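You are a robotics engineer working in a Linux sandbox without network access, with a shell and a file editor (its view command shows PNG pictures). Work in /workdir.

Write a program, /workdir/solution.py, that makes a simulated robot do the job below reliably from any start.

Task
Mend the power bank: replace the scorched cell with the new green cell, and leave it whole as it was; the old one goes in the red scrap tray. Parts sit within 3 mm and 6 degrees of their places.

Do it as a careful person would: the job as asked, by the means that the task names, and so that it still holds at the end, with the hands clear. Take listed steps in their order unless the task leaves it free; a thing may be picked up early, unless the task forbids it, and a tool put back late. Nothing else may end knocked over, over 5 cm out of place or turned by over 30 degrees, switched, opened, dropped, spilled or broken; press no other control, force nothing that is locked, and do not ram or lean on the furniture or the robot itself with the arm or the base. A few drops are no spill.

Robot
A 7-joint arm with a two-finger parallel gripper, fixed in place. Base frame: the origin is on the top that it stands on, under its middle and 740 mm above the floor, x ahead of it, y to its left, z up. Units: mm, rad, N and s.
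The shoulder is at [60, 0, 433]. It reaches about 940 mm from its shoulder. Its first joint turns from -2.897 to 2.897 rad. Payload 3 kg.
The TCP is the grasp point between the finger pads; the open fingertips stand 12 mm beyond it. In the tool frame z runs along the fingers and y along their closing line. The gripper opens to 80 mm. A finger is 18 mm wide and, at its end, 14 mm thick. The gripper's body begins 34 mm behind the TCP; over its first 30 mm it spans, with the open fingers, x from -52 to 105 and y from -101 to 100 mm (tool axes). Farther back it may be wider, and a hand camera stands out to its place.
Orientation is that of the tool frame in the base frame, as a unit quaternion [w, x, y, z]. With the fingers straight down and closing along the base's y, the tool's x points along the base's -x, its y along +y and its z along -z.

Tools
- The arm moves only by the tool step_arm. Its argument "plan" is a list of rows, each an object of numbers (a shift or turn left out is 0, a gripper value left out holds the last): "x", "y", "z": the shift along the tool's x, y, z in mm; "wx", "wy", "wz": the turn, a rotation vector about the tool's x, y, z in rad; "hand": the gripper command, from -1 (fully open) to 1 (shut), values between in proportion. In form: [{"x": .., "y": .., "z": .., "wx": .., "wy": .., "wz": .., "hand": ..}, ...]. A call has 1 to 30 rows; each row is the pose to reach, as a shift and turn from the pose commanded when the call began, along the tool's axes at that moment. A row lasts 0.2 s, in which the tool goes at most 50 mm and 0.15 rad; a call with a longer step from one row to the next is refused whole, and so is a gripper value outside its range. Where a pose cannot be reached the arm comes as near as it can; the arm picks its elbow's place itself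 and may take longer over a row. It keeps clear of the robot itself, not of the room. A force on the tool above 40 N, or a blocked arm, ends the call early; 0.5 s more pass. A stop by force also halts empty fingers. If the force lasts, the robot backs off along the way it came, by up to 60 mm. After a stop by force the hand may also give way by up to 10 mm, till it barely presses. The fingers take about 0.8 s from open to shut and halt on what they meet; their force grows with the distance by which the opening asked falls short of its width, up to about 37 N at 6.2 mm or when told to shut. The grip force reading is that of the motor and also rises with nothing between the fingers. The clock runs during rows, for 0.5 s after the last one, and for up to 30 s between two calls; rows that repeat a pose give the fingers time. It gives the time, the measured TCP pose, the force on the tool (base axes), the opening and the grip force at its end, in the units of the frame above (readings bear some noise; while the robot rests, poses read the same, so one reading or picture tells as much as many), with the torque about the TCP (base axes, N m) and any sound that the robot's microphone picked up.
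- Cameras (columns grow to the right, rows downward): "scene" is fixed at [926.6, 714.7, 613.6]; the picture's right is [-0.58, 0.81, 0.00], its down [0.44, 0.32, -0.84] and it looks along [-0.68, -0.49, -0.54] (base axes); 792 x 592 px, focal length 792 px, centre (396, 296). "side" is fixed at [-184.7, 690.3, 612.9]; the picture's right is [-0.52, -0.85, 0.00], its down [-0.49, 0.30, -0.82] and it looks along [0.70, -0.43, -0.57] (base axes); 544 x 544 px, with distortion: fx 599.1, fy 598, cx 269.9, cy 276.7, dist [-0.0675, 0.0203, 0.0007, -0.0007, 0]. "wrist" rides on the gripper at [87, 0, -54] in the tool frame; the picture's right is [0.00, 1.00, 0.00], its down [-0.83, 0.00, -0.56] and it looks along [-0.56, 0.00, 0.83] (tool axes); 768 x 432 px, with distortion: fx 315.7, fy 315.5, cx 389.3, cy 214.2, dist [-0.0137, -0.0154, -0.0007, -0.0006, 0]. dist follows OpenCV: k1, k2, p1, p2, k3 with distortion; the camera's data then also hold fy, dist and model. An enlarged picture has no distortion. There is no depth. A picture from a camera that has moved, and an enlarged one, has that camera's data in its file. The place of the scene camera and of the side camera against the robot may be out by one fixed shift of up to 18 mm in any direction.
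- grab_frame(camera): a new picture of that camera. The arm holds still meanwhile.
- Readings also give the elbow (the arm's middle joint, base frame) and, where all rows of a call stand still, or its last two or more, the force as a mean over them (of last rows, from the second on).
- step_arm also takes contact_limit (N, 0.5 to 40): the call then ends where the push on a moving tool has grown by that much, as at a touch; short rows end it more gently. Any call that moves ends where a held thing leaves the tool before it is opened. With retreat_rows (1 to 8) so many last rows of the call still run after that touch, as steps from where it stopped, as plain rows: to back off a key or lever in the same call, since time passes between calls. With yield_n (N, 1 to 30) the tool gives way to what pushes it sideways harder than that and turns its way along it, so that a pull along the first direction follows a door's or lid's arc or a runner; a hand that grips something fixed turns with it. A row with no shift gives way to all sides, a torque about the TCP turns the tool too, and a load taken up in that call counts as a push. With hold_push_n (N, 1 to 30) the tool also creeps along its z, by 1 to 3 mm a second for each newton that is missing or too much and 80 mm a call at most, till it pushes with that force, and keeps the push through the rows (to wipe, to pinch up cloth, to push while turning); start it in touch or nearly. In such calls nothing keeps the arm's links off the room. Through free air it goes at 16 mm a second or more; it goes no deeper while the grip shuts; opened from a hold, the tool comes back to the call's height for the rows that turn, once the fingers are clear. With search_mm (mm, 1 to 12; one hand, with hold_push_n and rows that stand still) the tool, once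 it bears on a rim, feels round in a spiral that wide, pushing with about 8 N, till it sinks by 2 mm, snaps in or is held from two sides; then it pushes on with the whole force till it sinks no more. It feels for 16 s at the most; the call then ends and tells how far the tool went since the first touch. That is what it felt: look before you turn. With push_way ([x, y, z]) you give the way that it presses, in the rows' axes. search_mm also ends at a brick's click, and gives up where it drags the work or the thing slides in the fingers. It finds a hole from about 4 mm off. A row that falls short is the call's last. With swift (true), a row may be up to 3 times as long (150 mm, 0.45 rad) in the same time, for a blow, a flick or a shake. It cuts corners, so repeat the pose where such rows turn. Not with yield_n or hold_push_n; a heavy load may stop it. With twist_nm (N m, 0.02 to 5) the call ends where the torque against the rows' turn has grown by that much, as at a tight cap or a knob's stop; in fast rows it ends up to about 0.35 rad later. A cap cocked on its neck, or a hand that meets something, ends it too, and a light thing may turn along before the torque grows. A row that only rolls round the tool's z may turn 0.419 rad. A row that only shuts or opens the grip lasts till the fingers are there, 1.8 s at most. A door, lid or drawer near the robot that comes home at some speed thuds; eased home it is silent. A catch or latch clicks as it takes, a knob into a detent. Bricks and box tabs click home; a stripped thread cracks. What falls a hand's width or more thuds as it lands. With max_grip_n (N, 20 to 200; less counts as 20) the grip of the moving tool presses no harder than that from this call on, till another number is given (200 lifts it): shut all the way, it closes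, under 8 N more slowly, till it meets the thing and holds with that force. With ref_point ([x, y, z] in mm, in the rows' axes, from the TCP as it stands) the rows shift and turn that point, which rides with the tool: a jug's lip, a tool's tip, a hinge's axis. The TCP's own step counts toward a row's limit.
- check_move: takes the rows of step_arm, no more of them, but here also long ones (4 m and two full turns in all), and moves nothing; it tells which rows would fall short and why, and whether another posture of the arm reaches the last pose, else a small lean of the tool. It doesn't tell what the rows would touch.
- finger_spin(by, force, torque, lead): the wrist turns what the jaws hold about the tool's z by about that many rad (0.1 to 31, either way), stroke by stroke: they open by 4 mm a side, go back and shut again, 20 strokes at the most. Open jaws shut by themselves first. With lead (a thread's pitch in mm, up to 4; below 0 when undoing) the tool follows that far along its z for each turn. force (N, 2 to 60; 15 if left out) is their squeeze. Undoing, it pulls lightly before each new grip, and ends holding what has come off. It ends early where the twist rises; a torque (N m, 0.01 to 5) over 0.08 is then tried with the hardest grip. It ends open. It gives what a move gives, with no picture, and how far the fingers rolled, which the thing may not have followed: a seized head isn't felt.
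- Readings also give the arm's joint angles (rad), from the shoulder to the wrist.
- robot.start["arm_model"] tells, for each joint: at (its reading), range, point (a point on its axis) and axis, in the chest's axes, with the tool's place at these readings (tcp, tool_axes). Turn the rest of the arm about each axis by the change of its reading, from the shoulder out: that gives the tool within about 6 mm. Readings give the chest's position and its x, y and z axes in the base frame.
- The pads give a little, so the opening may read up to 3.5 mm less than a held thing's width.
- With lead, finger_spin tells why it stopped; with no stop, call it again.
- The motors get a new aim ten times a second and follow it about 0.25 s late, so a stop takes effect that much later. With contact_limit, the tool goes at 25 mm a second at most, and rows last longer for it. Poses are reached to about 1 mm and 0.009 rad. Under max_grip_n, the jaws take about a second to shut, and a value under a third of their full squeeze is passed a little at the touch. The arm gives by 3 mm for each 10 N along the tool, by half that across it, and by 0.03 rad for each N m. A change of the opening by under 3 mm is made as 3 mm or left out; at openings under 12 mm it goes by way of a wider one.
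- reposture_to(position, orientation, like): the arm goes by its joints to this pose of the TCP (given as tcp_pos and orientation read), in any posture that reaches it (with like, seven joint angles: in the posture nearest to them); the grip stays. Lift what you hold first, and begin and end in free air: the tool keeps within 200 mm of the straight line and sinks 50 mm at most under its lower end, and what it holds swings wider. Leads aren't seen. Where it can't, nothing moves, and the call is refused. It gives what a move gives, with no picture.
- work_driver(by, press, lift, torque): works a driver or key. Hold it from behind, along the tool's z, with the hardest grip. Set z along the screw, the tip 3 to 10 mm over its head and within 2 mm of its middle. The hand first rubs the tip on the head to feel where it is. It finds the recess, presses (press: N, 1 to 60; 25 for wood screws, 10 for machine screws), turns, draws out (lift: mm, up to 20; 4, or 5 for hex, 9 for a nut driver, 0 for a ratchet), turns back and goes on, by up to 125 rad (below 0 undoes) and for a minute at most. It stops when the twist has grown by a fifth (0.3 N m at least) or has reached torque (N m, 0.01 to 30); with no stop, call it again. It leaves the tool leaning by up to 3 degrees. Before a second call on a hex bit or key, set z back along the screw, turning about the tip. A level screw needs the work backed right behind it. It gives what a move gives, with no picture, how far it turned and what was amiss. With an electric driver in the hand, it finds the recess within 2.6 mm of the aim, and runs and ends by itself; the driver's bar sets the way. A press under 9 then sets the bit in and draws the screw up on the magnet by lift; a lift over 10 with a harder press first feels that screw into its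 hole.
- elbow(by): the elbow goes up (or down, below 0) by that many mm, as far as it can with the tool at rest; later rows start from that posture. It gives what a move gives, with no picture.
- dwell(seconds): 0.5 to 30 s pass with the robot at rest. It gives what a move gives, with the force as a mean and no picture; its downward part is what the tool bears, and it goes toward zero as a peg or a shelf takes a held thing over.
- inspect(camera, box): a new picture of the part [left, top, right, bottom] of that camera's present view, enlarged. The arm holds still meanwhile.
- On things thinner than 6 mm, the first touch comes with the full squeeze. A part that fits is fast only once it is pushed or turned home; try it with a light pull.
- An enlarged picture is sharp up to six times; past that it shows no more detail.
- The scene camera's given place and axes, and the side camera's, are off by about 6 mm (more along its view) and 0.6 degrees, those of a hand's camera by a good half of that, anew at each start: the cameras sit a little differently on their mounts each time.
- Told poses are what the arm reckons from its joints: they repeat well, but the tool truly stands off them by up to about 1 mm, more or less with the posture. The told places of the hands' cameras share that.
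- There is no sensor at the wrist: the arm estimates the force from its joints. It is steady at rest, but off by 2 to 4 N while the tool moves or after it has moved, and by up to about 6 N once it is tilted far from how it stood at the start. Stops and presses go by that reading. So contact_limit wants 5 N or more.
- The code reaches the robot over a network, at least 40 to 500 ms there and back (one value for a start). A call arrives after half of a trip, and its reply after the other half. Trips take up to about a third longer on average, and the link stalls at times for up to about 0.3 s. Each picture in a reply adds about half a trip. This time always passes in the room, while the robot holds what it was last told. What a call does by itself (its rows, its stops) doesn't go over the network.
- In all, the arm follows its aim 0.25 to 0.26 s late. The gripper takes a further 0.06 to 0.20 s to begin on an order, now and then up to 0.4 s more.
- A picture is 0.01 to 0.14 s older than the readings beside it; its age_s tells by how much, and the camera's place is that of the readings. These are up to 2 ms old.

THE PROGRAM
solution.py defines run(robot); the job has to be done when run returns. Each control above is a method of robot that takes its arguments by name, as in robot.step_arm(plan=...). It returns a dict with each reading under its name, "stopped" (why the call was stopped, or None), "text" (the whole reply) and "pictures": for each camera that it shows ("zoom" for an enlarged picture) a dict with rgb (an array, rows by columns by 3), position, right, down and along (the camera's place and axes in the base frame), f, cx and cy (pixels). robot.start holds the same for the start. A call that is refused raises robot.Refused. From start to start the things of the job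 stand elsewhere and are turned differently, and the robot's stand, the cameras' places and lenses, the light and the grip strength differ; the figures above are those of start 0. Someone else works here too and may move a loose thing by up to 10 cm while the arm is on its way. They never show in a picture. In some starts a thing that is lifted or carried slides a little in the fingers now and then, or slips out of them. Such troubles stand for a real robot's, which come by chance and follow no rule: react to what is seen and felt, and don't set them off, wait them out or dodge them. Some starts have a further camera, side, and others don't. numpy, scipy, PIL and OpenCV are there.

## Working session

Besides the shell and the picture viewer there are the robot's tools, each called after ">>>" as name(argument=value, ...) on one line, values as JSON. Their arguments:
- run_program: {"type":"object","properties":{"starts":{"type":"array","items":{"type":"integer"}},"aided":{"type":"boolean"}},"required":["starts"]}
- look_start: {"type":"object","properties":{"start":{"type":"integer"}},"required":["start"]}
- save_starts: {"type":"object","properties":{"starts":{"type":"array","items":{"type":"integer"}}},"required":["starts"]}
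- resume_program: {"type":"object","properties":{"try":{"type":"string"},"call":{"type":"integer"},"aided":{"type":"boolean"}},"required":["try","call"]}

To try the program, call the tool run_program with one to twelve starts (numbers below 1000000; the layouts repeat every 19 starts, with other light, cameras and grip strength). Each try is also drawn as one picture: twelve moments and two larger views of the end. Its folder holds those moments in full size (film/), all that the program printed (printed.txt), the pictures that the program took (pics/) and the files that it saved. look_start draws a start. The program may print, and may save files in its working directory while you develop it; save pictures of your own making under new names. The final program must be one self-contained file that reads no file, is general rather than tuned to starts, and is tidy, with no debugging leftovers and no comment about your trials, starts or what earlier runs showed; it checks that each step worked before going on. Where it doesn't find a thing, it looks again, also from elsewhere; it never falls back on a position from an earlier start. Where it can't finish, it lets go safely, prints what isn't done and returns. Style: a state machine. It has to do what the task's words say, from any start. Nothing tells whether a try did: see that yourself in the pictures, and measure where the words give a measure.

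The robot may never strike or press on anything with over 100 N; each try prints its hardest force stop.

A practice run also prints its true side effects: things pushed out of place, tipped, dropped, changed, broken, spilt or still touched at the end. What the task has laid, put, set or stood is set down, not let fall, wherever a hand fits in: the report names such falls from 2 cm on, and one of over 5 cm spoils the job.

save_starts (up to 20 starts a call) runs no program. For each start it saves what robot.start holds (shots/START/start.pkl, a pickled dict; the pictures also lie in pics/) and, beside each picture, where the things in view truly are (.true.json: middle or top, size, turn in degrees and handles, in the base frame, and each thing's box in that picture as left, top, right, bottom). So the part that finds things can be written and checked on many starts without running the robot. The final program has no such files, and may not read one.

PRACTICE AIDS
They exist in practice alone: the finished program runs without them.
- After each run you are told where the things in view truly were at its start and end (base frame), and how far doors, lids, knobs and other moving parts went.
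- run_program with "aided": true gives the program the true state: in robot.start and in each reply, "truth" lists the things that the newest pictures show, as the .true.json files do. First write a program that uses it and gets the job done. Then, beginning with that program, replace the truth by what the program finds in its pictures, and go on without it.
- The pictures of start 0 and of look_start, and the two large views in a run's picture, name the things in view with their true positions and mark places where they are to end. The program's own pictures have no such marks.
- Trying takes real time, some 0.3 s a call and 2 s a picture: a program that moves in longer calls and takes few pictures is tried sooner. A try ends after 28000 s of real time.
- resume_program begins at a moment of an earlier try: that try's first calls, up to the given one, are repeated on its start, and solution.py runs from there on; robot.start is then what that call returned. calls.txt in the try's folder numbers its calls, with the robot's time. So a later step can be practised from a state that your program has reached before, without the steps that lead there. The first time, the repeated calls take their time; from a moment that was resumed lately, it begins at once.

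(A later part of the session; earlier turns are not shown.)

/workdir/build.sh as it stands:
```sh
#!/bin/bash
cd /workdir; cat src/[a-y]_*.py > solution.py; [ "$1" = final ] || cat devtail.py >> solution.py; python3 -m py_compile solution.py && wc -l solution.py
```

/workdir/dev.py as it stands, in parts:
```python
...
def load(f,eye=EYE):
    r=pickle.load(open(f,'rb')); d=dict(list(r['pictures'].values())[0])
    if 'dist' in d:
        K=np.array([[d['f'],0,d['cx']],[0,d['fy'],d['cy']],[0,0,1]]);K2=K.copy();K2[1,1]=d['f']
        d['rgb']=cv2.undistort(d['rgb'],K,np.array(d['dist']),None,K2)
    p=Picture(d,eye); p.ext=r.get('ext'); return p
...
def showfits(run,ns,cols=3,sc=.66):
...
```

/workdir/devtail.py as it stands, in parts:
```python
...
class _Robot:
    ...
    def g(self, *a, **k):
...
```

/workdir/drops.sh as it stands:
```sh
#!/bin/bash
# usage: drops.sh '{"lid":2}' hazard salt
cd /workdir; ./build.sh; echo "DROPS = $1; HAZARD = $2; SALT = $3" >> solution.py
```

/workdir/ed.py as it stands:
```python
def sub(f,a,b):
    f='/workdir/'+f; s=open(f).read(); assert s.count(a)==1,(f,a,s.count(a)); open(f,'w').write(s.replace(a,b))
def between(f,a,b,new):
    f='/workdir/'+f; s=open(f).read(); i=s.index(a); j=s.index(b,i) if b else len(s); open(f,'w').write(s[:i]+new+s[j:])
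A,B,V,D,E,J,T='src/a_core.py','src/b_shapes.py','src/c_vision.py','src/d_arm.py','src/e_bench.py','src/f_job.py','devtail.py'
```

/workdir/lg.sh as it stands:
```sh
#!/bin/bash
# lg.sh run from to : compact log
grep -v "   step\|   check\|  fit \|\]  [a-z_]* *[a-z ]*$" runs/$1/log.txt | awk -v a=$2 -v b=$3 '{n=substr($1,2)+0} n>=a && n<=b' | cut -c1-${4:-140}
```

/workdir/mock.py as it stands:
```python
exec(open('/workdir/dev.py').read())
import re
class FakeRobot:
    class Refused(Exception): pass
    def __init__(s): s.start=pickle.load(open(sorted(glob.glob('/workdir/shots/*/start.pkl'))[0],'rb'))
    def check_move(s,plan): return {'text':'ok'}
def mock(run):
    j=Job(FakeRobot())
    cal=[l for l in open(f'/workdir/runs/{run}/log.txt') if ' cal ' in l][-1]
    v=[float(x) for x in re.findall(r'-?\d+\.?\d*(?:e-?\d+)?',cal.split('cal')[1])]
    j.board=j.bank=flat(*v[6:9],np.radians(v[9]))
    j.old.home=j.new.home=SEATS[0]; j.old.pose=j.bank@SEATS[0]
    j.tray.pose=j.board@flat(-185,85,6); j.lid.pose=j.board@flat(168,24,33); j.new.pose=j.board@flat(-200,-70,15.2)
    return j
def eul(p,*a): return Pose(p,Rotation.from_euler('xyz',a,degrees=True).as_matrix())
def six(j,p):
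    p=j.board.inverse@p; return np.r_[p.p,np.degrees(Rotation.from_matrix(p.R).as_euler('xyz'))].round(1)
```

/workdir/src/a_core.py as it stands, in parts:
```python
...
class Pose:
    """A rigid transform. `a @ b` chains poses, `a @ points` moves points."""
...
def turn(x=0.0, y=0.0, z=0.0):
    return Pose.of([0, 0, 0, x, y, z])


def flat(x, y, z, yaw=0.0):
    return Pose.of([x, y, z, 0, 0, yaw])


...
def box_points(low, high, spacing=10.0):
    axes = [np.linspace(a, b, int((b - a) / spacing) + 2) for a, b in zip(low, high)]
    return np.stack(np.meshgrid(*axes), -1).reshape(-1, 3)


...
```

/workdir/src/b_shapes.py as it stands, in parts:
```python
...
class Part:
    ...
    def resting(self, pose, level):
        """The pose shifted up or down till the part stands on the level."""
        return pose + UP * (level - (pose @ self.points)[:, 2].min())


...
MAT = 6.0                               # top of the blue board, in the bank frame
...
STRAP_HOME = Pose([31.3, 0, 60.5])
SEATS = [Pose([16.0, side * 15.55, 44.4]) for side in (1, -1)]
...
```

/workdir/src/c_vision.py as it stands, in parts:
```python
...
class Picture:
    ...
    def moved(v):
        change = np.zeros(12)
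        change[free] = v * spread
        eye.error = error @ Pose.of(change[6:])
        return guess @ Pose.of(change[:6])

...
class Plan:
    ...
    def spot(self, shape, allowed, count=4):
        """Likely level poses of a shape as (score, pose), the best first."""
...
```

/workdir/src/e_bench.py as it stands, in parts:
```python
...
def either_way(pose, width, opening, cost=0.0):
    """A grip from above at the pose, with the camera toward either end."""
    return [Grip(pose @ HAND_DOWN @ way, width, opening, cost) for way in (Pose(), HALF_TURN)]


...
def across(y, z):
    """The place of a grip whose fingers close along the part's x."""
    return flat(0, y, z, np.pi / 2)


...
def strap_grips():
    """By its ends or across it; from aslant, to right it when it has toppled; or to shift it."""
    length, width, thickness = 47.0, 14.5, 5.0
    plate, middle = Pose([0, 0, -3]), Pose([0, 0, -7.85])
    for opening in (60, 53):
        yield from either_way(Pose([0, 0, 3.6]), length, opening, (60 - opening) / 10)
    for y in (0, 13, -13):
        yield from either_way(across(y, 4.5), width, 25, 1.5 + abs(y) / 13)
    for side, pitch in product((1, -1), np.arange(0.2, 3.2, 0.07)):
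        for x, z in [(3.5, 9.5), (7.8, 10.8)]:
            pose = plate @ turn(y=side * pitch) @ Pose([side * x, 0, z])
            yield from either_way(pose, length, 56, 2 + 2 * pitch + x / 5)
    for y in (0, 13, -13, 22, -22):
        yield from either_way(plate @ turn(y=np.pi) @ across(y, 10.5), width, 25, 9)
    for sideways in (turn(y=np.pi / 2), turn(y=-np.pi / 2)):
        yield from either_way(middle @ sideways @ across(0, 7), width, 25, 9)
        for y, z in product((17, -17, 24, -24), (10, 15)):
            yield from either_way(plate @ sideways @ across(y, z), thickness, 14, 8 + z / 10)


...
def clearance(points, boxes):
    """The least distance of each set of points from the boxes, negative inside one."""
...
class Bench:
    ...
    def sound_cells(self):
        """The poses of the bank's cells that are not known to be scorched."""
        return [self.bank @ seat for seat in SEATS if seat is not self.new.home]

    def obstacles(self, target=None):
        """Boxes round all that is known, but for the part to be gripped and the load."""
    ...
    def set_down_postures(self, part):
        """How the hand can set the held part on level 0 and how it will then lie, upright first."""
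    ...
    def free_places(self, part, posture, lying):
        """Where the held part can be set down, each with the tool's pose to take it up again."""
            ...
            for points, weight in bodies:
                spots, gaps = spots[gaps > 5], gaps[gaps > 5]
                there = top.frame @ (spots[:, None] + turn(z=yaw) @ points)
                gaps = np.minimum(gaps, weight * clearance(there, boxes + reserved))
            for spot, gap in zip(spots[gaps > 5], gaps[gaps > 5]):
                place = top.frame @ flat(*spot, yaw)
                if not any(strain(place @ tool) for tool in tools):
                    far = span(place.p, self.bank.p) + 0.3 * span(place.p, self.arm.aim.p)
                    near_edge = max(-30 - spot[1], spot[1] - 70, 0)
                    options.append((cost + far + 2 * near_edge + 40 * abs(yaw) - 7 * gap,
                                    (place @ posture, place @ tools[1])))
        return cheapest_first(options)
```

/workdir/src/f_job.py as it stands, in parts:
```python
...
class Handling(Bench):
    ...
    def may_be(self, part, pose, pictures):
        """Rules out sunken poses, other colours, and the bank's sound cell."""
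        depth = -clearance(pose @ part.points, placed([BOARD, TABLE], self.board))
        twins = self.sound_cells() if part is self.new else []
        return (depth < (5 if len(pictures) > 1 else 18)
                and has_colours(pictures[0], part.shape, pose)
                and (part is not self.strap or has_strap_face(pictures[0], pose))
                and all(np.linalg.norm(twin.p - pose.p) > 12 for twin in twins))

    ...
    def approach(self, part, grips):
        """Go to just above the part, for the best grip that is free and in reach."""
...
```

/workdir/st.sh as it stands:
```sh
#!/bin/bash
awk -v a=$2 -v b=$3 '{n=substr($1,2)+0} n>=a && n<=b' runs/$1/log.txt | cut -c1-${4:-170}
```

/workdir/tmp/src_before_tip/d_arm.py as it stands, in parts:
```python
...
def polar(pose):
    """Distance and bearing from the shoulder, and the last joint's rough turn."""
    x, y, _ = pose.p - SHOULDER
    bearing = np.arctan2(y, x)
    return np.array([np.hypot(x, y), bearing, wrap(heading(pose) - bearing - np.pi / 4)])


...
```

```bash
cd /workdir && ./st.sh 040_start2003 150 176 110 | grep -v "step\|check" | cut -c1-110 | head -50; python3 - <<'EOF'
exec(open('/workdir/dev.py').read())
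fits,screens=pickle.load(open('runs/040_start2003/fits.pkl','rb'))
print([n for n in sorted(screens) if 80<n<180])
ns=[n for n in sorted(screens) if 150<n<176]
showfits('040_start2003',[84]+ns[:2]+ns[-3:],cols=2,sc=.8)
EOF
```

```text
[150]   fit green [150] [16.26, 15.47, 45.05, -0.0, 0.5, -0.02] sup 0.84
[150]   fit green [150] [15.82, -15.3, 44.97, -0.0, 0.39, -0.24] sup 0.83
[150]   cells_match -> True
[150] FIT_STRAP
[150]  find strap
[150]  study strap
[153]   fit orange [153] [-108.11, -24.26, 21.7, 0.0, 0.0, -0.05] sup 0.00
[157]   fit orange [154, 157] [-122.86, -113.06, 33.64, -6.78, -4.63, -3.34] sup 0.05
[157]   fit orange [154, 157] [-115.43, -108.27, 39.73, 67.3, 75.51, 64.63] sup 0.11
[157]   fit orange [154, 157] [-130.69, -114.01, 28.97, 76.18, -85.07, -79.85] sup 0.15
[157]   fit orange [154, 157] [-122.17, -119.35, 19.67, -162.22, 2.71, 175.13] sup 0.00
[157]   fit orange [154, 157] [-123.36, -122.12, 33.12, 13.41, -3.72, -3.07] sup 0.31
[157]   fit orange [154, 157] [-123.61, -107.12, 43.91, -25.56, -3.51, -4.57] sup 0.11
[157]   fit orange [154, 157] [-190.52, 94.66, 9.31, -0.43, 19.86, 89.34] sup 0.57
[157]   fit orange [154, 157] [-186.11, 89.84, 15.27, 1.19, 82.11, 91.12] sup 0.51
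[157]   fit orange [154, 157] [-183.09, 80.74, 9.18, 165.87, -73.56, -72.98] sup 0.32
[157]   fit orange [154, 157] [-186.62, 79.43, 11.05, -173.36, -5.47, -101.35] sup 0.26
[157]   fit orange [154, 157] [-184.49, 85.7, 17.82, 27.1, -4.37, 93.71] sup 0.29
[157]   fit orange [154, 157] [-189.63, 90.11, 16.79, -16.53, 8.57, 78.84] sup 0.22
[157]   fit orange [154, 157] [-121.7, -111.82, 23.67, -22.39, -1.74, -5.33] sup 0.00
[157]   fit orange [154, 157] [-112.59, -105.2, 14.19, 4.01, 83.52, 0.93] sup 0.03
[157]   fit orange [154, 157] [-128.71, -105.32, 15.43, -133.38, -88.82, 127.41] sup 0.00
[157]   fit orange [154, 157] [-121.02, -109.4, 15.09, -157.27, 3.36, 175.36] sup 0.05
[157]   fit orange [154, 157] [-122.29, -117.49, 25.59, -17.92, -2.91, -4.82] sup 0.00
[157]   fit orange [154, 157] [-121.46, -109.67, 22.22, -26.99, -3.33, -4.71] sup 0.00
[157]   found strap [-186.11, 89.84, 15.27, -1.19, -82.11, -88.88]
[157]  take strap
[157]  approach strap
[157] SETBACK there is no way to grip the strap
[157]  back_off
[158]  unwind
[158] FIT_STRAP
[158]  find strap
[158]  study strap
[161]   fit orange [161] [-183.76, 83.76, 16.04, -0.83, -85.95, -88.68] sup 0.33
[168]   fit orange [168] [-134.24, -122.3, 22.85, 1.2, -5.32, 156.22] sup 0.51
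[168]   fit orange [168] [-139.69, -120.74, 16.39, -9.22, 72.27, 147.63] sup 0.98
[168]   fit orange [168] [-126.14, -123.67, 15.04, -5.47, -71.99, -174.63] sup 0.35
[168]   fit orange [168] [-135.44, -125.1, 8.03, 176.27, -0.1, -23.76] sup 0.42
[168]   fit orange [168] [-134.23, -120.93, 21.29, 24.96, 1.76, 155.65] sup 0.53
[168]   fit orange [168] [-134.84, -123.4, 23.09, -6.69, -4.14, 157.36] sup 0.48
[168]  study strap
[171]   fit orange [171] [-140.05, -120.37, 15.6, -1.9, 73.87, 154.35] sup 1.00
[175]   fit orange [172, 175] [-133.96, -123.28, 11.88, -0.29, -10.15, 156.44] sup 0.51
[175]   fit orange [172, 175] [-139.94, -120.44, 14.76, -1.84, 73.17, 154.66] sup 1.00
[175]   fit orange [172, 175] [-134.57, -122.81, 13.2, -179.35, -73.11, -24.3] sup 0.67
[175]   fit orange [172, 175] [-134.99, -122.8, 5.69, -179.63, 10.19, -23.51] sup 0.45
[175]   fit orange [172, 175] [-133.95, -123.29, 11.88, -0.23, -10.2, 156.41] sup 0.51
[175]   fit orange [172, 175] [-133.96, -123.28, 11.89, -0.41, -10.14, 156.5] sup 0.51
[175]   found strap [-139.94, -120.44, 14.76, 1.84, -73.17, -25.34]
[85, 88, 91, 104, 107, 108, 117, 120, 124, 133, 138, 139, 147, 150, 153, 154, 157, 161, 162, 165, 168, 171, 172, 175, 179]Traceback (most recent call last):
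  File "<stdin>", line 5, in <module>
  File "<string>", line 51, in showfits
  File "<string>", line 45, in runpic
ValueError: 84 is not in list
```

View /workdir/tmp/m.png

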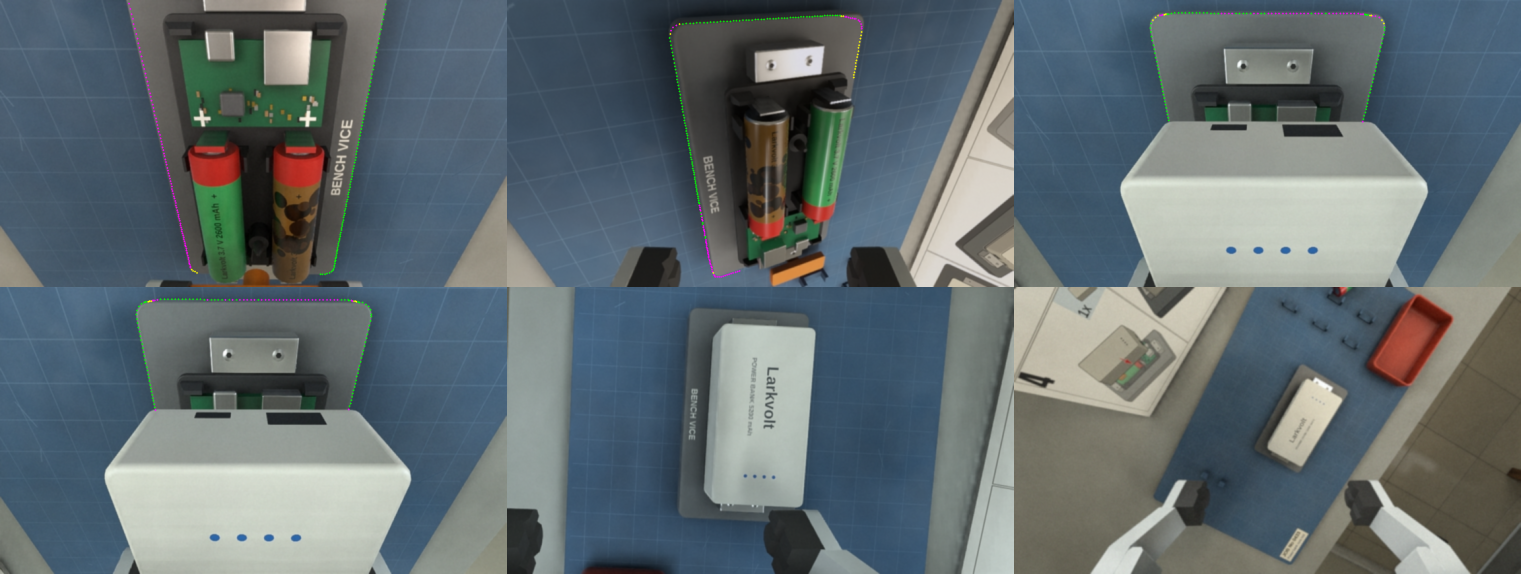

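```bash
cd /workdir && python3 - <<'EOF'
exec(open('/workdir/dev.py').read())
showfits('040_start2003',[85,154,171,175],cols=2,sc=.8)
EOF
grep -H "found strap" runs/03[45]*/log.txt runs/04*/log.txt runs/03[789]*/log.txt | awk '{print $1,$4,$5,$6,$7,$8,$9}' | tr -d '[],' | awk '{ if (($2<20 || $2>40) && !(($5>-3 && $5<3) && ($6>-3 && $6<3) && ($7>-1.5 && $7<1.5))) print}' | sed 's/runs.//; s/.log.txt//' | awk -F: '!s[$1]++'
```

```text
035_start1016:193 0.1 72.87 21.7 0.0 0.0 89.93
035_start1021:154 -134.0 -77.03 13.8 131.17 -89.96 46.46
040_start2001:179 -99.19 -100.95 20.16 18.23 -1.37 4.45
040_start2003:157 -186.11 89.84 15.27 -1.19 -82.11 -88.88
040_start2007:277 -96.29 28.02 18.96 2.02 1.01 7.74
037_start18:185 -111.03 -110.74 22.68 -0.12 22.94 4.74
```

View /workdir/tmp/m.png

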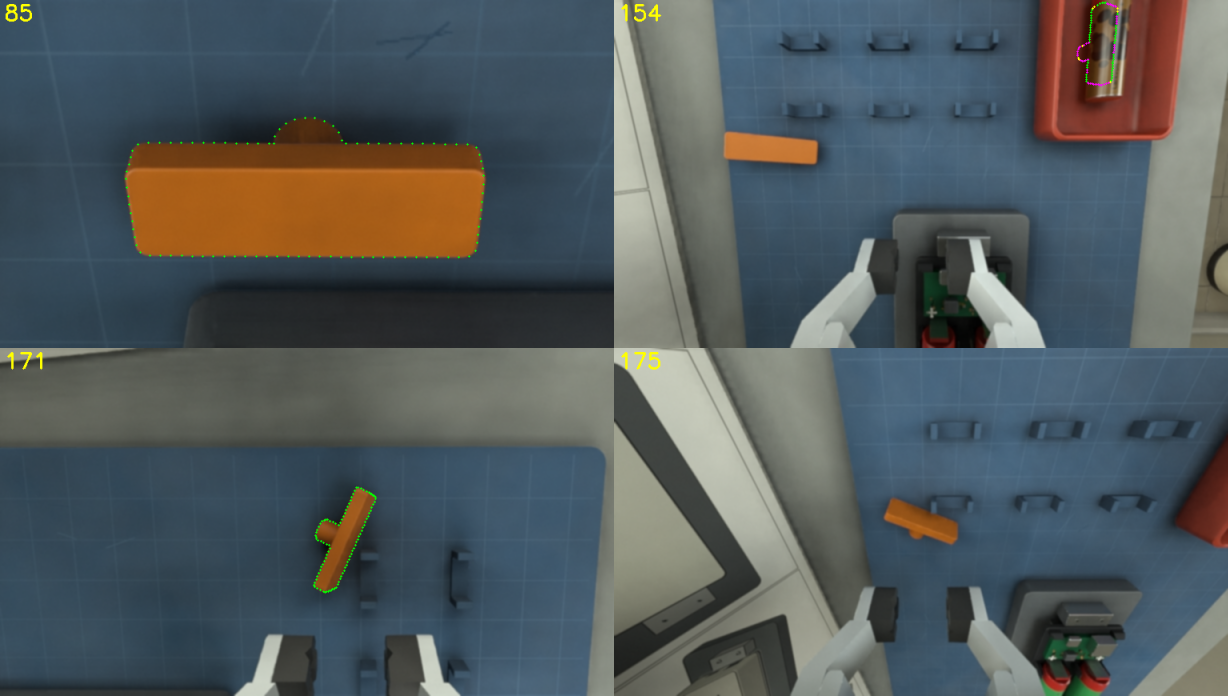

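```bash
cd /workdir && cat > moved.py <<'EOF'
import glob,re,sys,numpy as np
for f in sorted(glob.glob('runs/0[2-9]*/log.txt')):
    last={}; load=None; out=[]
    for l in open(f):
        m=re.match(r'\[(\d+)\]\s+(grasp|take|pull_off) (.*)',l)
        if m: load=m[3].strip()
        if 'left the fingers' in l or 'missed' in l or 'met something' in l: last.pop(load,None)
        m=re.match(r'\[(\d+)\]\s+carry -> True (\[.*\])',l)
        if m and load: last[load]=eval(m[2])
        m=re.match(r'\[(\d+)\]\s+found (.*?) (\[.*\])',l)
        if m:
            p=eval(m[3]); n=m[2]
            if n in last and np.hypot(p[0]-last[n][0],p[1]-last[n][1])>25: out.append(f"{n} {np.round(last[n][:2]).tolist()}->{np.round(p).tolist()}")
            last[n]=p
        m=re.match(r'\[(\d+)\]\s+fit green \[\d+\] (\[.*\]) sup (.*)',l)
        if m and 'new cell' not in last and float(m[3])>.5: last['new cell']=eval(m[2])
        m=re.match(r'\[(\d+)\]\s+fit red \[\d+\] (\[.*\]) sup (.*)',l)
        if m and 'scrap tray' not in last and float(m[3])>.5: last['scrap tray']=eval(m[2])
    if out: print(f.split('/')[1],'; '.join(out[:2]).replace('.0',''))
EOF
python3 moved.py
```

```text
023_start0 strap [-101, -5]->[-178, 63, 32, -8, -14, 88]; strap [-178, 63]->[-105, -6, 11, -5, -78, 8]
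027_start15 strap [-108, -12]->[-101, 76, 22, 0, 0, 1]
033_start11 lid [168, 25]->[156, 92, 33, 0, 0, -5]
034_start1000 lid [168, 23]->[194, 99, 33, 0, 0, -3]
034_start1001 new cell [-216, -23]->[-209, -99, 15, 0, 0, 85]
035_start1015 lid [168, 24]->[168, 95, 48, -31, 0, 1]
035_start1017 lid [169, 25]->[182, 85, 33, 0, 0, 0]
035_start1021 strap [-108, -24]->[-134, -77, 14, 131, -90, 46]
036_start0 strap [-108, -12]->[-129, -77, 22, 24, -10, 10]
036_start3 strap [-172, 116]->[6, -0, 61, -0, -6, -180]
037_start12 lid [167, 23]->[201, -26, 33, 0, 0, -2]
037_start18 strap [-108, -24]->[-111, -111, 23, -0, 23, 5]
037_start5 lid [169, 23]->[163, 78, 38, 13, 0, -3]
039_start16 lid [168, 23]->[196, 74, 33, 0, 0, -1]
040_start2001 strap [-108, -24]->[-99, -101, 20, 18, -1, 4]
040_start2003 strap [-108, -24]->[-186, 90, 15, -1, -82, -89]; strap [-186, 90]->[-140, -120, 15, 2, -73, -25]
040_start2007 strap [-108, -24]->[-96, 28, 19, 2, 1, 8]
```

```bash
cd /workdir && cat > feas.py <<'EOF'
exec(open('/workdir/mock.py').read())
from multiprocessing import Pool
j=mock('040_start2003')
j.route=lambda *a:[1]; j.arm.follow=lambda *a:None; j.arm.reading=dict(j.arm.reading); j.arm.reading['grip_width']=30
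j.old.pose=j.tray.pose@flat(0,0,13)
def ok(a):
    kind,x,y=a; n=t=0
    for yaw in range(5,360 if kind!='cell' else 180,45 if kind!='cell' else 22):
        if kind=='cell': part=j.new; pose=eul([x,y,15.2],0,0,yaw); j.strap.pose=None
        else:
            part=j.strap; j.new.pose=j.bank@SEATS[0]
            pose=part.resting(eul([x,y,0],*{'side':(0,73),'up':(0,0),'askew':(24,0)}[kind],yaw),MAT)
        part.pose=j.board@pose
        if clearance(part.pose@box_points(part.low,part.high,4),j.obstacles(part))<3: continue
        t+=1
        try: j.approach(part,part.grips); n+=1
        except Setback: pass
    return ' .' if t==0 else '  ' if n==t else '%2d'%(t-n)
xs=range(-240,241,20); ys=range(130,-151,-20)
for kind in sys.argv[1:]:
    with Pool() as p: r=p.map(ok,[(kind,x,y) for y in ys for x in xs])
    print(kind,'(number of yaws of 8 with no grip)'); print('     '+''.join('%-6d'%x for x in xs[::3]))
    for k,y in enumerate(ys): print('%4d|'%y+''.join(r[k*len(xs):(k+1)*len(xs)])+'|')
EOF
nproc; time OMP_NUM_THREADS=1 OPENBLAS_NUM_THREADS=1 python3 feas.py cell side askew
```

```text
2
cell (number of yaws of 8 with no grip)
     -240  -180  -120  -60   0     60    120   180   240   
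 130| . . . . . . .                                    |
 110| . . . . . . .                                    |
  90| . . . . . . .                                    |
  70| . . . . . . .                                    |
  50| . . . . . . .   . . . . . . . . . . . . . . . .  |
  30| 1 . . . . .     . . . . . . . . . . . . . . . .  |
  10|     . . . .     . . . . . . . . . . . . . . . .  |
 -10|     . . . .     . . . . . . . . . . . . . . . .  |
 -30|     . . . .     . . . . . . . . .                |
 -50|     . . . .     . . . . . . . . .       . .      |
 -70|     . . . .                             . .      |
 -90|     . . . .                             . .      |
-110|     . . . .                             . .      |
-130| 1   1 .   1 2 3 2 3 3 3 3 3 3 3 3 2 2 1 1 1 2 2 1|
-150|               1   1 1 1 1 1 1 1 1 1              |
side (number of yaws of 8 with no grip)
     -240  -180  -120  -60   0     60    120   180   240   
 130|               1                                  |
 110| . . . . . .   1                                  |
  90| . . . . . . . 1                   1 1 2     1    |
  70| . . . . . . . 1                                  |
  50| . . . . . . 1   . . . . . . . . .   . . . . . .  |
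  30|   . . . . . 1   . . . . . . . . . . . . . . . .  |
  10|     . 1   .     . . . . . . . . . . . . . . . .  |
 -10|     .           . . . . . . . . . . . . . . . .  |
 -30|     .     . 1   . . . . . . . . .   1            |
 -50|     .     .     . . . . . . . . .   1            |
 -70|     .     . 1                     1 1   .   2    |
 -90|   1 .     .                         1 1 .   2    |
-110|     .     .       1 2 3 3 3 3 3 1 1 1       2    |
-130|       1 1   2 1 2 2 2 4 4 4 4 4 2 2 1 2 1 1 2 1 1|
-150|       1   1     1 1 2 2 2 2 2 2 2 1 1 2 2 2 2 2 1|
askew (number of yaws of 8 with no grip)
     -240  -180  -120  -60   0     60    120   180   240   
 130| . . . . . . 2   1 1 1 2 3 1 2 2 1                |
 110| . . . . . . . 3 2 2 3 3 4 3 2 2 2                |
  90| . . . . . . . 3 2 3 3 3 4 3 3 2 3 1   1          |
  70| . . . . . . . 2 5 4 4 4 4 4 4 4 5 3 2 2 2 2 2 2 2|
  50| . . . . . . . 4 . . . . . . . . . . . . . . . . 2|
  30| 4 . . . . .   2 . . . . . . . . . . . . . . . . 2|
  10|     . . . . 1 2 . . . . . . . . . . . . . . . . 2|
 -10|     . . . . 1 2 . . . . . . . . . 2 . . . . . . 2|
 -30|     . . . . 1 2 . . . . . . . . . 2 2 2 2 2 2 2  |
 -50|     . . . . 1 2 . . . . . . . . . 3 2 2 . 1      |
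 -70|     . . . . 1 3 3 4 4 4 4 4 4 4 5 3 1 2 . .      |
 -90| 1   . . . . 1 2 2 4 4 4 4 5 4 4 3 3 1 1 . . 1 1 1|
-110| 4   . . . . 1 4 4 5 5 6 6 6 6 5 5 5 4 2 . 1 2 4 4|
-130| 5 4 4 4 4 4 5 6 6 6 6 6 6 6 6 6 6 6 5 6 5 6 6 6 6|
-150| 7 7 7 7 7 7 7 7 7 7 7 7 7 7 7 7 7 7 7 7 7 7 7 7 7|
real	9m19.338s
user	17m12.751s
sys	0m0.277s
```

```bash
cd /workdir && python3 - <<'EOF'
exec(open('ed.py').read())
sub(E, '''    for side, pitch in product((1, -1), np.arange(0.2, 3.2, 0.07)):
''', '''    for y, roll in product((0, 10, -10), (0.45, -0.45)):
        yield from either_way(plate @ Pose([0, y, 0]) @ turn(x=roll) @ across(0, 8), width, 25, 4)
    for side, pitch in product((1, -1), np.arange(0.2, 3.2, 0.07)):
''')
sub(E, '''    for sideways in (turn(y=np.pi / 2), turn(y=-np.pi / 2)):
        yield from either_way(middle @ sideways @ across(0, 7), width, 25, 9)
        for y, z in product((17, -17, 24, -24), (10, 15)):
            yield from either_way(plate @ sideways @ across(y, z), thickness, 14, 8 + z / 10)
''', '''    for side, pitch in product((1, -1), (np.pi / 2, 1.28)):
        sideways = turn(y=side * pitch)
        yield from either_way(middle @ sideways @ across(0, 7), width, 25, 11 - pitch)
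        for y, z in product((17, -17, 24, -24), (10, 15)):
            cost = 10 - pitch + z / 10
            yield from either_way(plate @ sideways @ across(y, z), thickness, 14, cost)
''')
sub(E, '''                    near_edge = max(-30 - spot[1], spot[1] - 70, 0)
                    options.append((cost + far + 2 * near_edge + 40 * abs(yaw) - 7 * gap,
''', '''                    cramped = max(48 - spot[1], spot[1] - 84, 0)    # by the leaflet or the edge
                    options.append((cost + far + 2 * cramped + 40 * abs(yaw) - 7 * gap,
''')
sub(J, '''        """Rules out sunken poses, other colours, and the bank's sound cell."""''', '''        """Rules out sunken poses, other colours, and cells that look like the part."""''')
sub(J, '''        twins = self.sound_cells() if part is self.new else []
''', '''        twins = {self.new: self.sound_cells(), self.strap: [self.old.pose]}.get(part, [])
''')
EOF
cat > tmp/pk.py <<'EOF'
exec(open('/workdir/mock.py').read())
for run,new,tray in [('040_start2003',(-227,-68,40),(-185,85,0)),('040_start2009',(-240,14,30),(-185,85,0)),('040_start2002',(-230,-67,120),(-185,85,0)),('039_start18',(4,111,109),(-185,85,0)),('040_start2004',(-102,40,92),(-235,8,93)),('040_start2007',(-238,-14,150),(-185,85,0))]:
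    j=mock(run); j.new.pose=j.board@flat(*new[:2],15.2,np.radians(new[2])); j.tray.pose=j.board@flat(*tray[:2],6,np.radians(tray[2]))
    out=[]
    j.strap.pose=j.bank@STRAP_HOME
    for part in (j.lid,j.strap):
        part.pose=j.bank@part.home
        grip=min([g for g in part.grips if g.cost==0],key=lambda g:abs(polar(part.pose@g.pose)[2])); part.grip=grip; part.width=grip.width
        j.arm.load=part; j.arm.hold=grip.pose.inverse; j.arm.aim=part.pose@grip.pose
        pl=j.free_places(part,*next(j.set_down_postures(part))); part.pose=pl[0][0]; out.append(six(j,part.pose)[[0,1,5]].tolist())
    print(run,out)
EOF
python3 tmp/pk.py
```

```text
040_start2003 [[168.0, 48.0, 0.0], [12.0, 72.0, 90.0]]
040_start2009 [[168.0, 48.0, 0.0], [12.0, 84.0, 90.0]]
040_start2002 [[168.0, 48.0, 0.0], [12.0, 72.0, 90.0]]
039_start18 [[168.0, 48.0, 0.0], [96.0, 48.0, 0.0]]
040_start2004 [[168.0, 48.0, 0.0], [12.0, 72.0, 90.0]]
040_start2007 [[168.0, 48.0, 0.0], [12.0, 72.0, 90.0]]
```

```bash
cd /workdir && ./build.sh && awk 'length > 100 {print FILENAME":"FNR}' src/*.py
```

```text
1763 solution.py
```

>>> run_program(starts=[2012,2013,2014,2015,2016,2017,2018,2019,2020,2021,2022,2003])

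```text
start 2012: the program ran to its end; ended at 313 s after 251 calls; force stops 0; side effects: none; picture: runs/041_start2012/film.png
truly, at the start (base frame, mm): green cell middle [203.0, 274.0, 15.0], turned -27.0 degrees; power bank lid middle [425.0, 280.0, 49.0], turned -180.0 degrees; red scrap tray top [240.0, 365.0, 10.0], turned -180.0 degrees; scrap tray middle [240.0, 365.0, 19.0], turned -180.0 degrees; clamped power bank middle [425.0, 280.0, 29.0], turned -180.0 degrees; blue job board middle [425.0, 265.0, 9.0], turned -180.0 degrees
truly, at the end (base frame, mm): green cell middle [441.0, 295.0, 45.0], turned 180.0 degrees; power bank lid middle [425.0, 280.0, 49.0], turned -180.0 degrees; scorched cell middle [239.0, 365.0, 19.0], turned 180.0 degrees; red scrap tray top [240.0, 365.0, 10.0], turned -180.0 degrees; clamped power bank middle [425.0, 280.0, 29.0], turned 180.0 degrees; blue job board middle [425.0, 265.0, 9.0], turned 180.0 degrees; scrap tray middle [240.0, 365.0, 19.0], turned -180.0 degrees; power bank leaflet middle [421.0, -36.0, 133.0], turned -177.0 degrees
While putting in the new cell: a pose is out of reach.
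The power bank is mended and the scorched cell is in the scrap tray.

start 2013: the program ran to its end; ended at 217 s after 212 calls; force stops 0; side effects: none; picture: runs/041_start2013/film.png
truly, at the start (base frame, mm): green cell middle [479.0, 391.0, 15.0], turned -71.0 degrees; power bank lid middle [475.0, 280.0, 49.0], turned -180.0 degrees; red scrap tray top [290.0, 365.0, 10.0], turned -180.0 degrees; clamped power bank middle [475.0, 280.0, 29.0], turned -180.0 degrees; blue job board middle [475.0, 265.0, 9.0], turned -180.0 degrees; power bank leaflet middle [407.0, -38.0, 133.0], turned 178.0 degrees; scrap tray middle [290.0, 365.0, 19.0], turned -180.0 degrees
truly, at the end (base frame, mm): green cell middle [491.0, 295.0, 45.0], turned 180.0 degrees; power bank lid middle [475.0, 280.0, 49.0], turned 180.0 degrees; scorched cell middle [291.0, 366.0, 19.0], turned -180.0 degrees; red scrap tray top [290.0, 365.0, 10.0], turned -180.0 degrees; clamped power bank middle [475.0, 280.0, 29.0], turned 180.0 degrees; blue job board middle [475.0, 265.0, 9.0], turned -180.0 degrees; scrap tray middle [290.0, 365.0, 19.0], turned -180.0 degrees; power bank leaflet middle [407.0, -38.0, 133.0], turned 178.0 degrees
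The power bank is mended and the scorched cell is in the scrap tray.

start 2014: the program ran to its end; ended at 241 s after 211 calls; force stops 0; side effects: none; picture: runs/041_start2014/film.png
truly, at the start (base frame, mm): green cell middle [235.0, 282.0, 15.0], turned 173.0 degrees; power bank lid middle [475.0, 280.0, 49.0], turned -180.0 degrees; red scrap tray top [290.0, 365.0, 10.0], turned -180.0 degrees; scrap tray middle [290.0, 365.0, 19.0], turned -180.0 degrees; clamped power bank middle [475.0, 280.0, 29.0], turned -180.0 degrees
truly, at the end (base frame, mm): green cell middle [492.0, 295.0, 45.0], turned -180.0 degrees; power bank lid middle [475.0, 280.0, 49.0], turned 180.0 degrees; scorched cell middle [290.0, 361.0, 19.0], turned -180.0 degrees; red scrap tray top [290.0, 365.0, 10.0], turned -180.0 degrees; clamped power bank middle [475.0, 280.0, 29.0], turned -180.0 degrees; blue job board middle [475.0, 265.0, 9.0], turned 180.0 degrees; scrap tray middle [290.0, 365.0, 19.0], turned -180.0 degrees; power bank leaflet middle [397.0, -27.0, 133.0], turned 171.0 degrees
The power bank is mended and the scorched cell is in the scrap tray.

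start 2015: the program ran to its end; ended at 302 s after 219 calls; force stops 0; side effects: none; picture: runs/041_start2015/film.png
truly, at the start (base frame, mm): green cell middle [293.0, -49.0, 15.0], turned -162.0 degrees; power bank lid middle [499.0, -173.0, 49.0], turned 135.0 degrees; red scrap tray top [428.0, 18.0, 10.0], turned 135.0 degrees; clamped power bank middle [499.0, -173.0, 29.0], turned 135.0 degrees; scrap tray middle [428.0, 18.0, 19.0], turned 135.0 degrees; blue job board middle [488.0, -184.0, 9.0], turned 135.0 degrees; power bank leaflet middle [329.0, -427.0, 133.0], turned 129.0 degrees
truly, at the end (base frame, mm): green cell middle [521.0, -173.0, 45.0], turned 135.0 degrees; power bank lid middle [499.0, -173.0, 49.0], turned 135.0 degrees; scorched cell middle [425.0, 17.0, 19.0], turned 135.0 degrees; red scrap tray top [428.0, 18.0, 10.0], turned 135.0 degrees; clamped power bank middle [499.0, -173.0, 29.0], turned 135.0 degrees; blue job board middle [488.0, -184.0, 9.0], turned 135.0 degrees; scrap tray middle [428.0, 18.0, 19.0], turned 135.0 degrees; power bank leaflet middle [329.0, -427.0, 133.0], turned 129.0 degrees
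The power bank is mended and the scorched cell is in the scrap tray.

start 2016: the program ran to its end; ended at 270 s after 230 calls; force stops 0; side effects: none; picture: runs/041_start2016/film.png
truly, at the start (base frame, mm): green cell middle [214.0, 267.0, 15.0], turned -85.0 degrees; power bank lid middle [425.0, 280.0, 49.0], turned -180.0 degrees; red scrap tray top [240.0, 365.0, 10.0], turned -180.0 degrees; clamped power bank middle [425.0, 280.0, 29.0], turned -180.0 degrees; blue job board middle [425.0, 265.0, 9.0], turned -180.0 degrees; scrap tray middle [240.0, 365.0, 19.0], turned -180.0 degrees; power bank leaflet middle [401.0, -27.0, 133.0], turned 172.0 degrees
truly, at the end (base frame, mm): green cell middle [441.0, 295.0, 45.0], turned 180.0 degrees; power bank lid middle [425.0, 280.0, 49.0], turned 180.0 degrees; scorched cell middle [240.0, 362.0, 19.0], turned -179.0 degrees; red scrap tray top [240.0, 365.0, 10.0], turned -180.0 degrees; clamped power bank middle [425.0, 280.0, 29.0], turned 180.0 degrees; blue job board middle [425.0, 265.0, 9.0], turned -180.0 degrees; scrap tray middle [240.0, 365.0, 19.0], turned -180.0 degrees; power bank leaflet middle [401.0, -27.0, 133.0], turned 172.0 degrees
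The power bank is mended and the scorched cell is in the scrap tray.

start 2017: the program ran to its end; ended at 280 s after 259 calls; force stops 0; side effects: none; picture: runs/041_start2017/film.png
truly, at the start (base frame, mm): green cell middle [580.0, 143.0, 15.0], turned 89.0 degrees; power bank lid middle [475.0, 180.0, 49.0], turned -180.0 degrees; red scrap tray top [290.0, 265.0, 10.0], turned -180.0 degrees; power bank leaflet middle [499.0, -126.0, 133.0], turned 174.0 degrees; clamped power bank middle [475.0, 180.0, 29.0], turned -180.0 degrees; blue job board middle [475.0, 165.0, 9.0], turned -180.0 degrees
truly, at the end (base frame, mm): green cell middle [491.0, 195.0, 45.0], turned -180.0 degrees; power bank lid middle [475.0, 180.0, 49.0], turned -180.0 degrees; scorched cell middle [290.0, 262.0, 19.0], turned -180.0 degrees; red scrap tray top [290.0, 265.0, 10.0], turned 180.0 degrees; clamped power bank middle [475.0, 180.0, 29.0], turned -180.0 degrees; blue job board middle [475.0, 165.0, 9.0], turned 180.0 degrees; scrap tray middle [290.0, 265.0, 19.0], turned 180.0 degrees; power bank leaflet middle [499.0, -126.0, 133.0], turned 174.0 degrees
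While putting in the new cell: the new cell has to be gripped anew.
While putting the lid back: the lid has left the fingers.
The power bank is mended and the scorched cell is in the scrap tray.

start 2018: the program ran to its end; ended at 351 s after 250 calls; force stops 0; side effects: none; picture: runs/041_start2018/film.png
truly, at the start (base frame, mm): green cell middle [303.0, -61.0, 15.0], turned 24.0 degrees; power bank lid middle [499.0, -173.0, 49.0], turned 135.0 degrees; red scrap tray top [428.0, 18.0, 10.0], turned 135.0 degrees; scrap tray middle [428.0, 18.0, 19.0], turned 135.0 degrees; clamped power bank middle [499.0, -173.0, 29.0], turned 135.0 degrees; blue job board middle [488.0, -184.0, 9.0], turned 135.0 degrees
truly, at the end (base frame, mm): green cell middle [521.0, -174.0, 45.0], turned 135.0 degrees; power bank lid middle [498.0, -173.0, 49.0], turned 135.0 degrees; scorched cell middle [425.0, 17.0, 19.0], turned 135.0 degrees; red scrap tray top [428.0, 18.0, 10.0], turned 135.0 degrees; clamped power bank middle [498.0, -173.0, 29.0], turned 135.0 degrees; blue job board middle [488.0, -184.0, 9.0], turned 135.0 degrees; scrap tray middle [428.0, 18.0, 19.0], turned 135.0 degrees; power bank leaflet middle [279.0, -404.0, 133.0], turned 129.0 degrees
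While putting in the new cell: the new cell has to be gripped anew.
The power bank is mended and the scorched cell is in the scrap tray.

start 2019: the program ran to its end; ended at 226 s after 220 calls; force stops 0; side effects: none; picture: runs/041_start2019/film.png
truly, at the start (base frame, mm): green cell middle [241.0, 280.0, 15.0], turned 134.0 degrees; power bank lid middle [475.0, 280.0, 49.0], turned -180.0 degrees; red scrap tray top [290.0, 365.0, 10.0], turned -180.0 degrees; clamped power bank middle [475.0, 280.0, 29.0], turned -180.0 degrees; blue job board middle [475.0, 265.0, 9.0], turned -180.0 degrees; scrap tray middle [290.0, 365.0, 19.0], turned -180.0 degrees; power bank leaflet middle [585.0, -38.0, 133.0], turned 172.0 degrees
truly, at the end (base frame, mm): green cell middle [491.0, 295.0, 45.0], turned -180.0 degrees; power bank lid middle [475.0, 280.0, 49.0], turned -180.0 degrees; scorched cell middle [291.0, 366.0, 19.0], turned 180.0 degrees; red scrap tray top [290.0, 365.0, 10.0], turned -180.0 degrees; clamped power bank middle [475.0, 280.0, 29.0], turned -180.0 degrees; blue job board middle [475.0, 265.0, 9.0], turned -180.0 degrees; scrap tray middle [290.0, 365.0, 19.0], turned -180.0 degrees; power bank leaflet middle [585.0, -38.0, 133.0], turned 172.0 degrees
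The power bank is mended and the scorched cell is in the scrap tray.

start 2020: the program ran to its end; ended at 293 s after 247 calls; force stops 0; side effects: none; picture: runs/041_start2020/film.png
truly, at the start (base frame, mm): green cell middle [278.0, 209.0, 15.0], turned 162.0 degrees; power bank lid middle [475.0, 280.0, 49.0], turned -180.0 degrees; red scrap tray top [290.0, 365.0, 10.0], turned -180.0 degrees; scrap tray middle [290.0, 365.0, 19.0], turned -180.0 degrees; clamped power bank middle [475.0, 280.0, 29.0], turned -180.0 degrees; blue job board middle [475.0, 265.0, 9.0], turned -180.0 degrees
truly, at the end (base frame, mm): green cell middle [491.0, 295.0, 45.0], turned 180.0 degrees; power bank lid middle [475.0, 280.0, 49.0], turned -180.0 degrees; scorched cell middle [287.0, 366.0, 19.0], turned -180.0 degrees; red scrap tray top [290.0, 365.0, 10.0], turned -180.0 degrees; clamped power bank middle [475.0, 280.0, 29.0], turned -180.0 degrees; blue job board middle [475.0, 265.0, 9.0], turned -180.0 degrees; scrap tray middle [290.0, 365.0, 19.0], turned -180.0 degrees; power bank leaflet middle [515.0, -20.0, 133.0], turned -180.0 degrees
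While putting in the new cell: the new cell has to be gripped anew.
The power bank is mended and the scorched cell is in the scrap tray.

start 2021: the program ran to its end; ended at 281 s after 211 calls; force stops 0; side effects: none; picture: runs/041_start2021/film.png
truly, at the start (base frame, mm): green cell middle [253.0, -23.0, 15.0], turned 83.0 degrees; power bank lid middle [463.0, -138.0, 49.0], turned 135.0 degrees; red scrap tray top [392.0, 53.0, 10.0], turned 135.0 degrees; power bank leaflet middle [199.0, -325.0, 133.0], turned 139.0 degrees; clamped power bank middle [463.0, -138.0, 29.0], turned 135.0 degrees; blue job board middle [453.0, -148.0, 9.0], turned 135.0 degrees; scrap tray middle [392.0, 53.0, 19.0], turned 135.0 degrees
truly, at the end (base frame, mm): green cell middle [485.0, -138.0, 45.0], turned 135.0 degrees; power bank lid middle [463.0, -138.0, 49.0], turned 135.0 degrees; scorched cell middle [389.0, 51.0, 19.0], turned 135.0 degrees; red scrap tray top [392.0, 53.0, 10.0], turned 135.0 degrees; clamped power bank middle [463.0, -138.0, 29.0], turned 135.0 degrees; blue job board middle [453.0, -148.0, 9.0], turned 135.0 degrees; scrap tray middle [392.0, 53.0, 19.0], turned 135.0 degrees; power bank leaflet middle [199.0, -325.0, 133.0], turned 139.0 degrees
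The power bank is mended and the scorched cell is in the scrap tray.

start 2022: the program ran to its end; ended at 301 s after 216 calls; force stops 0; side effects: none; picture: runs/041_start2022/film.png
truly, at the start (base frame, mm): green cell middle [248.0, 211.0, 15.0], turned 42.0 degrees; power bank lid middle [475.0, 280.0, 49.0], turned -180.0 degrees; red scrap tray top [290.0, 365.0, 10.0], turned -180.0 degrees; scrap tray middle [290.0, 365.0, 19.0], turned -180.0 degrees; clamped power bank middle [475.0, 280.0, 29.0], turned -180.0 degrees; blue job board middle [475.0, 265.0, 9.0], turned -180.0 degrees
truly, at the end (base frame, mm): green cell middle [491.0, 295.0, 45.0], turned 180.0 degrees; power bank lid middle [475.0, 280.0, 49.0], turned 180.0 degrees; scorched cell middle [289.0, 364.0, 19.0], turned -180.0 degrees; red scrap tray top [290.0, 365.0, 10.0], turned -180.0 degrees; clamped power bank middle [475.0, 280.0, 29.0], turned 180.0 degrees; blue job board middle [475.0, 265.0, 9.0], turned 180.0 degrees; scrap tray middle [290.0, 365.0, 19.0], turned -180.0 degrees; power bank leaflet middle [456.0, -24.0, 133.0], turned -175.0 degrees
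The power bank is mended and the scorched cell is in the scrap tray.

start 2003: the program ran to its end; ended at 305 s after 244 calls; force stops 0; side effects: none; picture: runs/041_start2003/film.png
truly, at the start (base frame, mm): green cell middle [248.0, 211.0, 15.0], turned 42.0 degrees; power bank lid middle [475.0, 280.0, 49.0], turned -180.0 degrees; red scrap tray top [290.0, 365.0, 10.0], turned -180.0 degrees; power bank leaflet middle [456.0, -24.0, 133.0], turned -175.0 degrees; clamped power bank middle [475.0, 280.0, 29.0], turned -180.0 degrees; blue job board middle [475.0, 265.0, 9.0], turned -180.0 degrees
truly, at the end (base frame, mm): green cell middle [491.0, 295.0, 45.0], turned 180.0 degrees; power bank lid middle [475.0, 280.0, 49.0], turned 180.0 degrees; scorched cell middle [289.0, 361.0, 19.0], turned -180.0 degrees; red scrap tray top [290.0, 365.0, 10.0], turned -180.0 degrees; clamped power bank middle [475.0, 280.0, 29.0], turned 180.0 degrees; blue job board middle [475.0, 265.0, 9.0], turned -180.0 degrees; scrap tray middle [290.0, 365.0, 19.0], turned -180.0 degrees; power bank leaflet middle [456.0, -24.0, 133.0], turned -175.0 degrees
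While putting in the new cell: the new cell has left the fingers.
The power bank is mended and the scorched cell is in the scrap tray.
```

```bash
cd /workdir && python3 moved.py | grep "^041"; grep -l EXCEPTION runs/04*/log.txt; n=$(grep "SETBACK a pose" runs/041_start2012/log.txt | sed 's/\[\([0-9]*\)\].*/\1/'); ./lg.sh 041_start2012 $((n-22)) $((n+12)) 130; ./st.sh 041_start2012 $((n-1)) $n 420 | grep "step\|check" | cut -c1-420; for d in runs/041*; do echo -n "$(grep -A60 REMOVE_STRAP $d/log.txt | grep -m1 'carry ->' | sed 's/.*True//') "; done
```

```text
041_start2016 strap [0, 72]->[-57, 106, 22, 0, 0, 103]
[113] SCRAP_OLD_CELL
[116]   found scrap tray [-184.81, 85.05, 6.0, 0.0, 0.0, 0.04]
[116]   tray_is_filled -> True
[116] INSERT_NEW_CELL
[119]   found new cell [-221.77, -5.79, 15.22, 0.0, 0.0, 153.21]
[126]   grip [ 0.   -1.01  8.38  0.    3.14  0.19] [17.   25.    0.79]
[130] SETBACK a pose is out of reach
[131] INSERT_NEW_CELL
[134]   found new cell [-222.35, -6.02, 15.22, 0.0, 0.0, 153.18]
[129]    step 2  t 165.3 [206.1, 273.6, 41.6] F [-0.4, -1.0, -1.0] T [0.15, -0.15, 0.13] w 25.9  Q [1.077, 0.586, -0.019, 2.754, -0.096, -0.075, -1.517] E [177.0, 214.0, 649.9] S 0.00
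[130]    step 6 {'contact_limit': 7} t 167.3 [205.0, 273.3, 29.4] F [-0.8, -0.7, -1.5] T [0.13, -0.09, 0.1] w 25.9 ["out of reach, approached as far as the arm can: row 6 (row 6: the arm would meet the robot's body; short by 4.0 mm and 0.0 rad)"] Q [1.082, 0.637, -0.021, 2.733, -0.098, -0.105, -1.513] E [181.0, 224.1, 638.0] S 0.00
 [12.0, 72.0, 21.7, 0.0, 0.0, 90.0]  [12.0, 72.0, 21.7, 0.0, 0.0, 90.0]  [96.0, 48.0, 21.7, 0.0, 0.0, 0.0]  [-0.0, 72.0, 21.7, 0.0, 0.0, 90.0]  [0.0, 72.0, 21.7, 0.0, 0.0, 90.0]  [0.0, 72.0, 21.7, 0.0, 0.0, 90.0]  [-0.0, 72.0, 21.7, 0.0, 0.0, 90.0]  [0.0, 72.0, 21.7, 0.0, 0.0, 90.0]  [12.0, 72.0, 21.7, 0.0, 0.0, 90.0]  [0.0, 72.0, 21.7, 0.0, 0.0, 90.0]  [12.0, 72.0, 21.7, 0.0, 0.0, 90.0]  [-0.0, 72.0, 21.7, 0.0, 0.0, 90.0] 
```

```bash
cd /workdir && cp -r src tmp/src_041 && ./drops.sh '{"strap":1,"lid":1}' 0.22 91
```

```text
1763 solution.py
```

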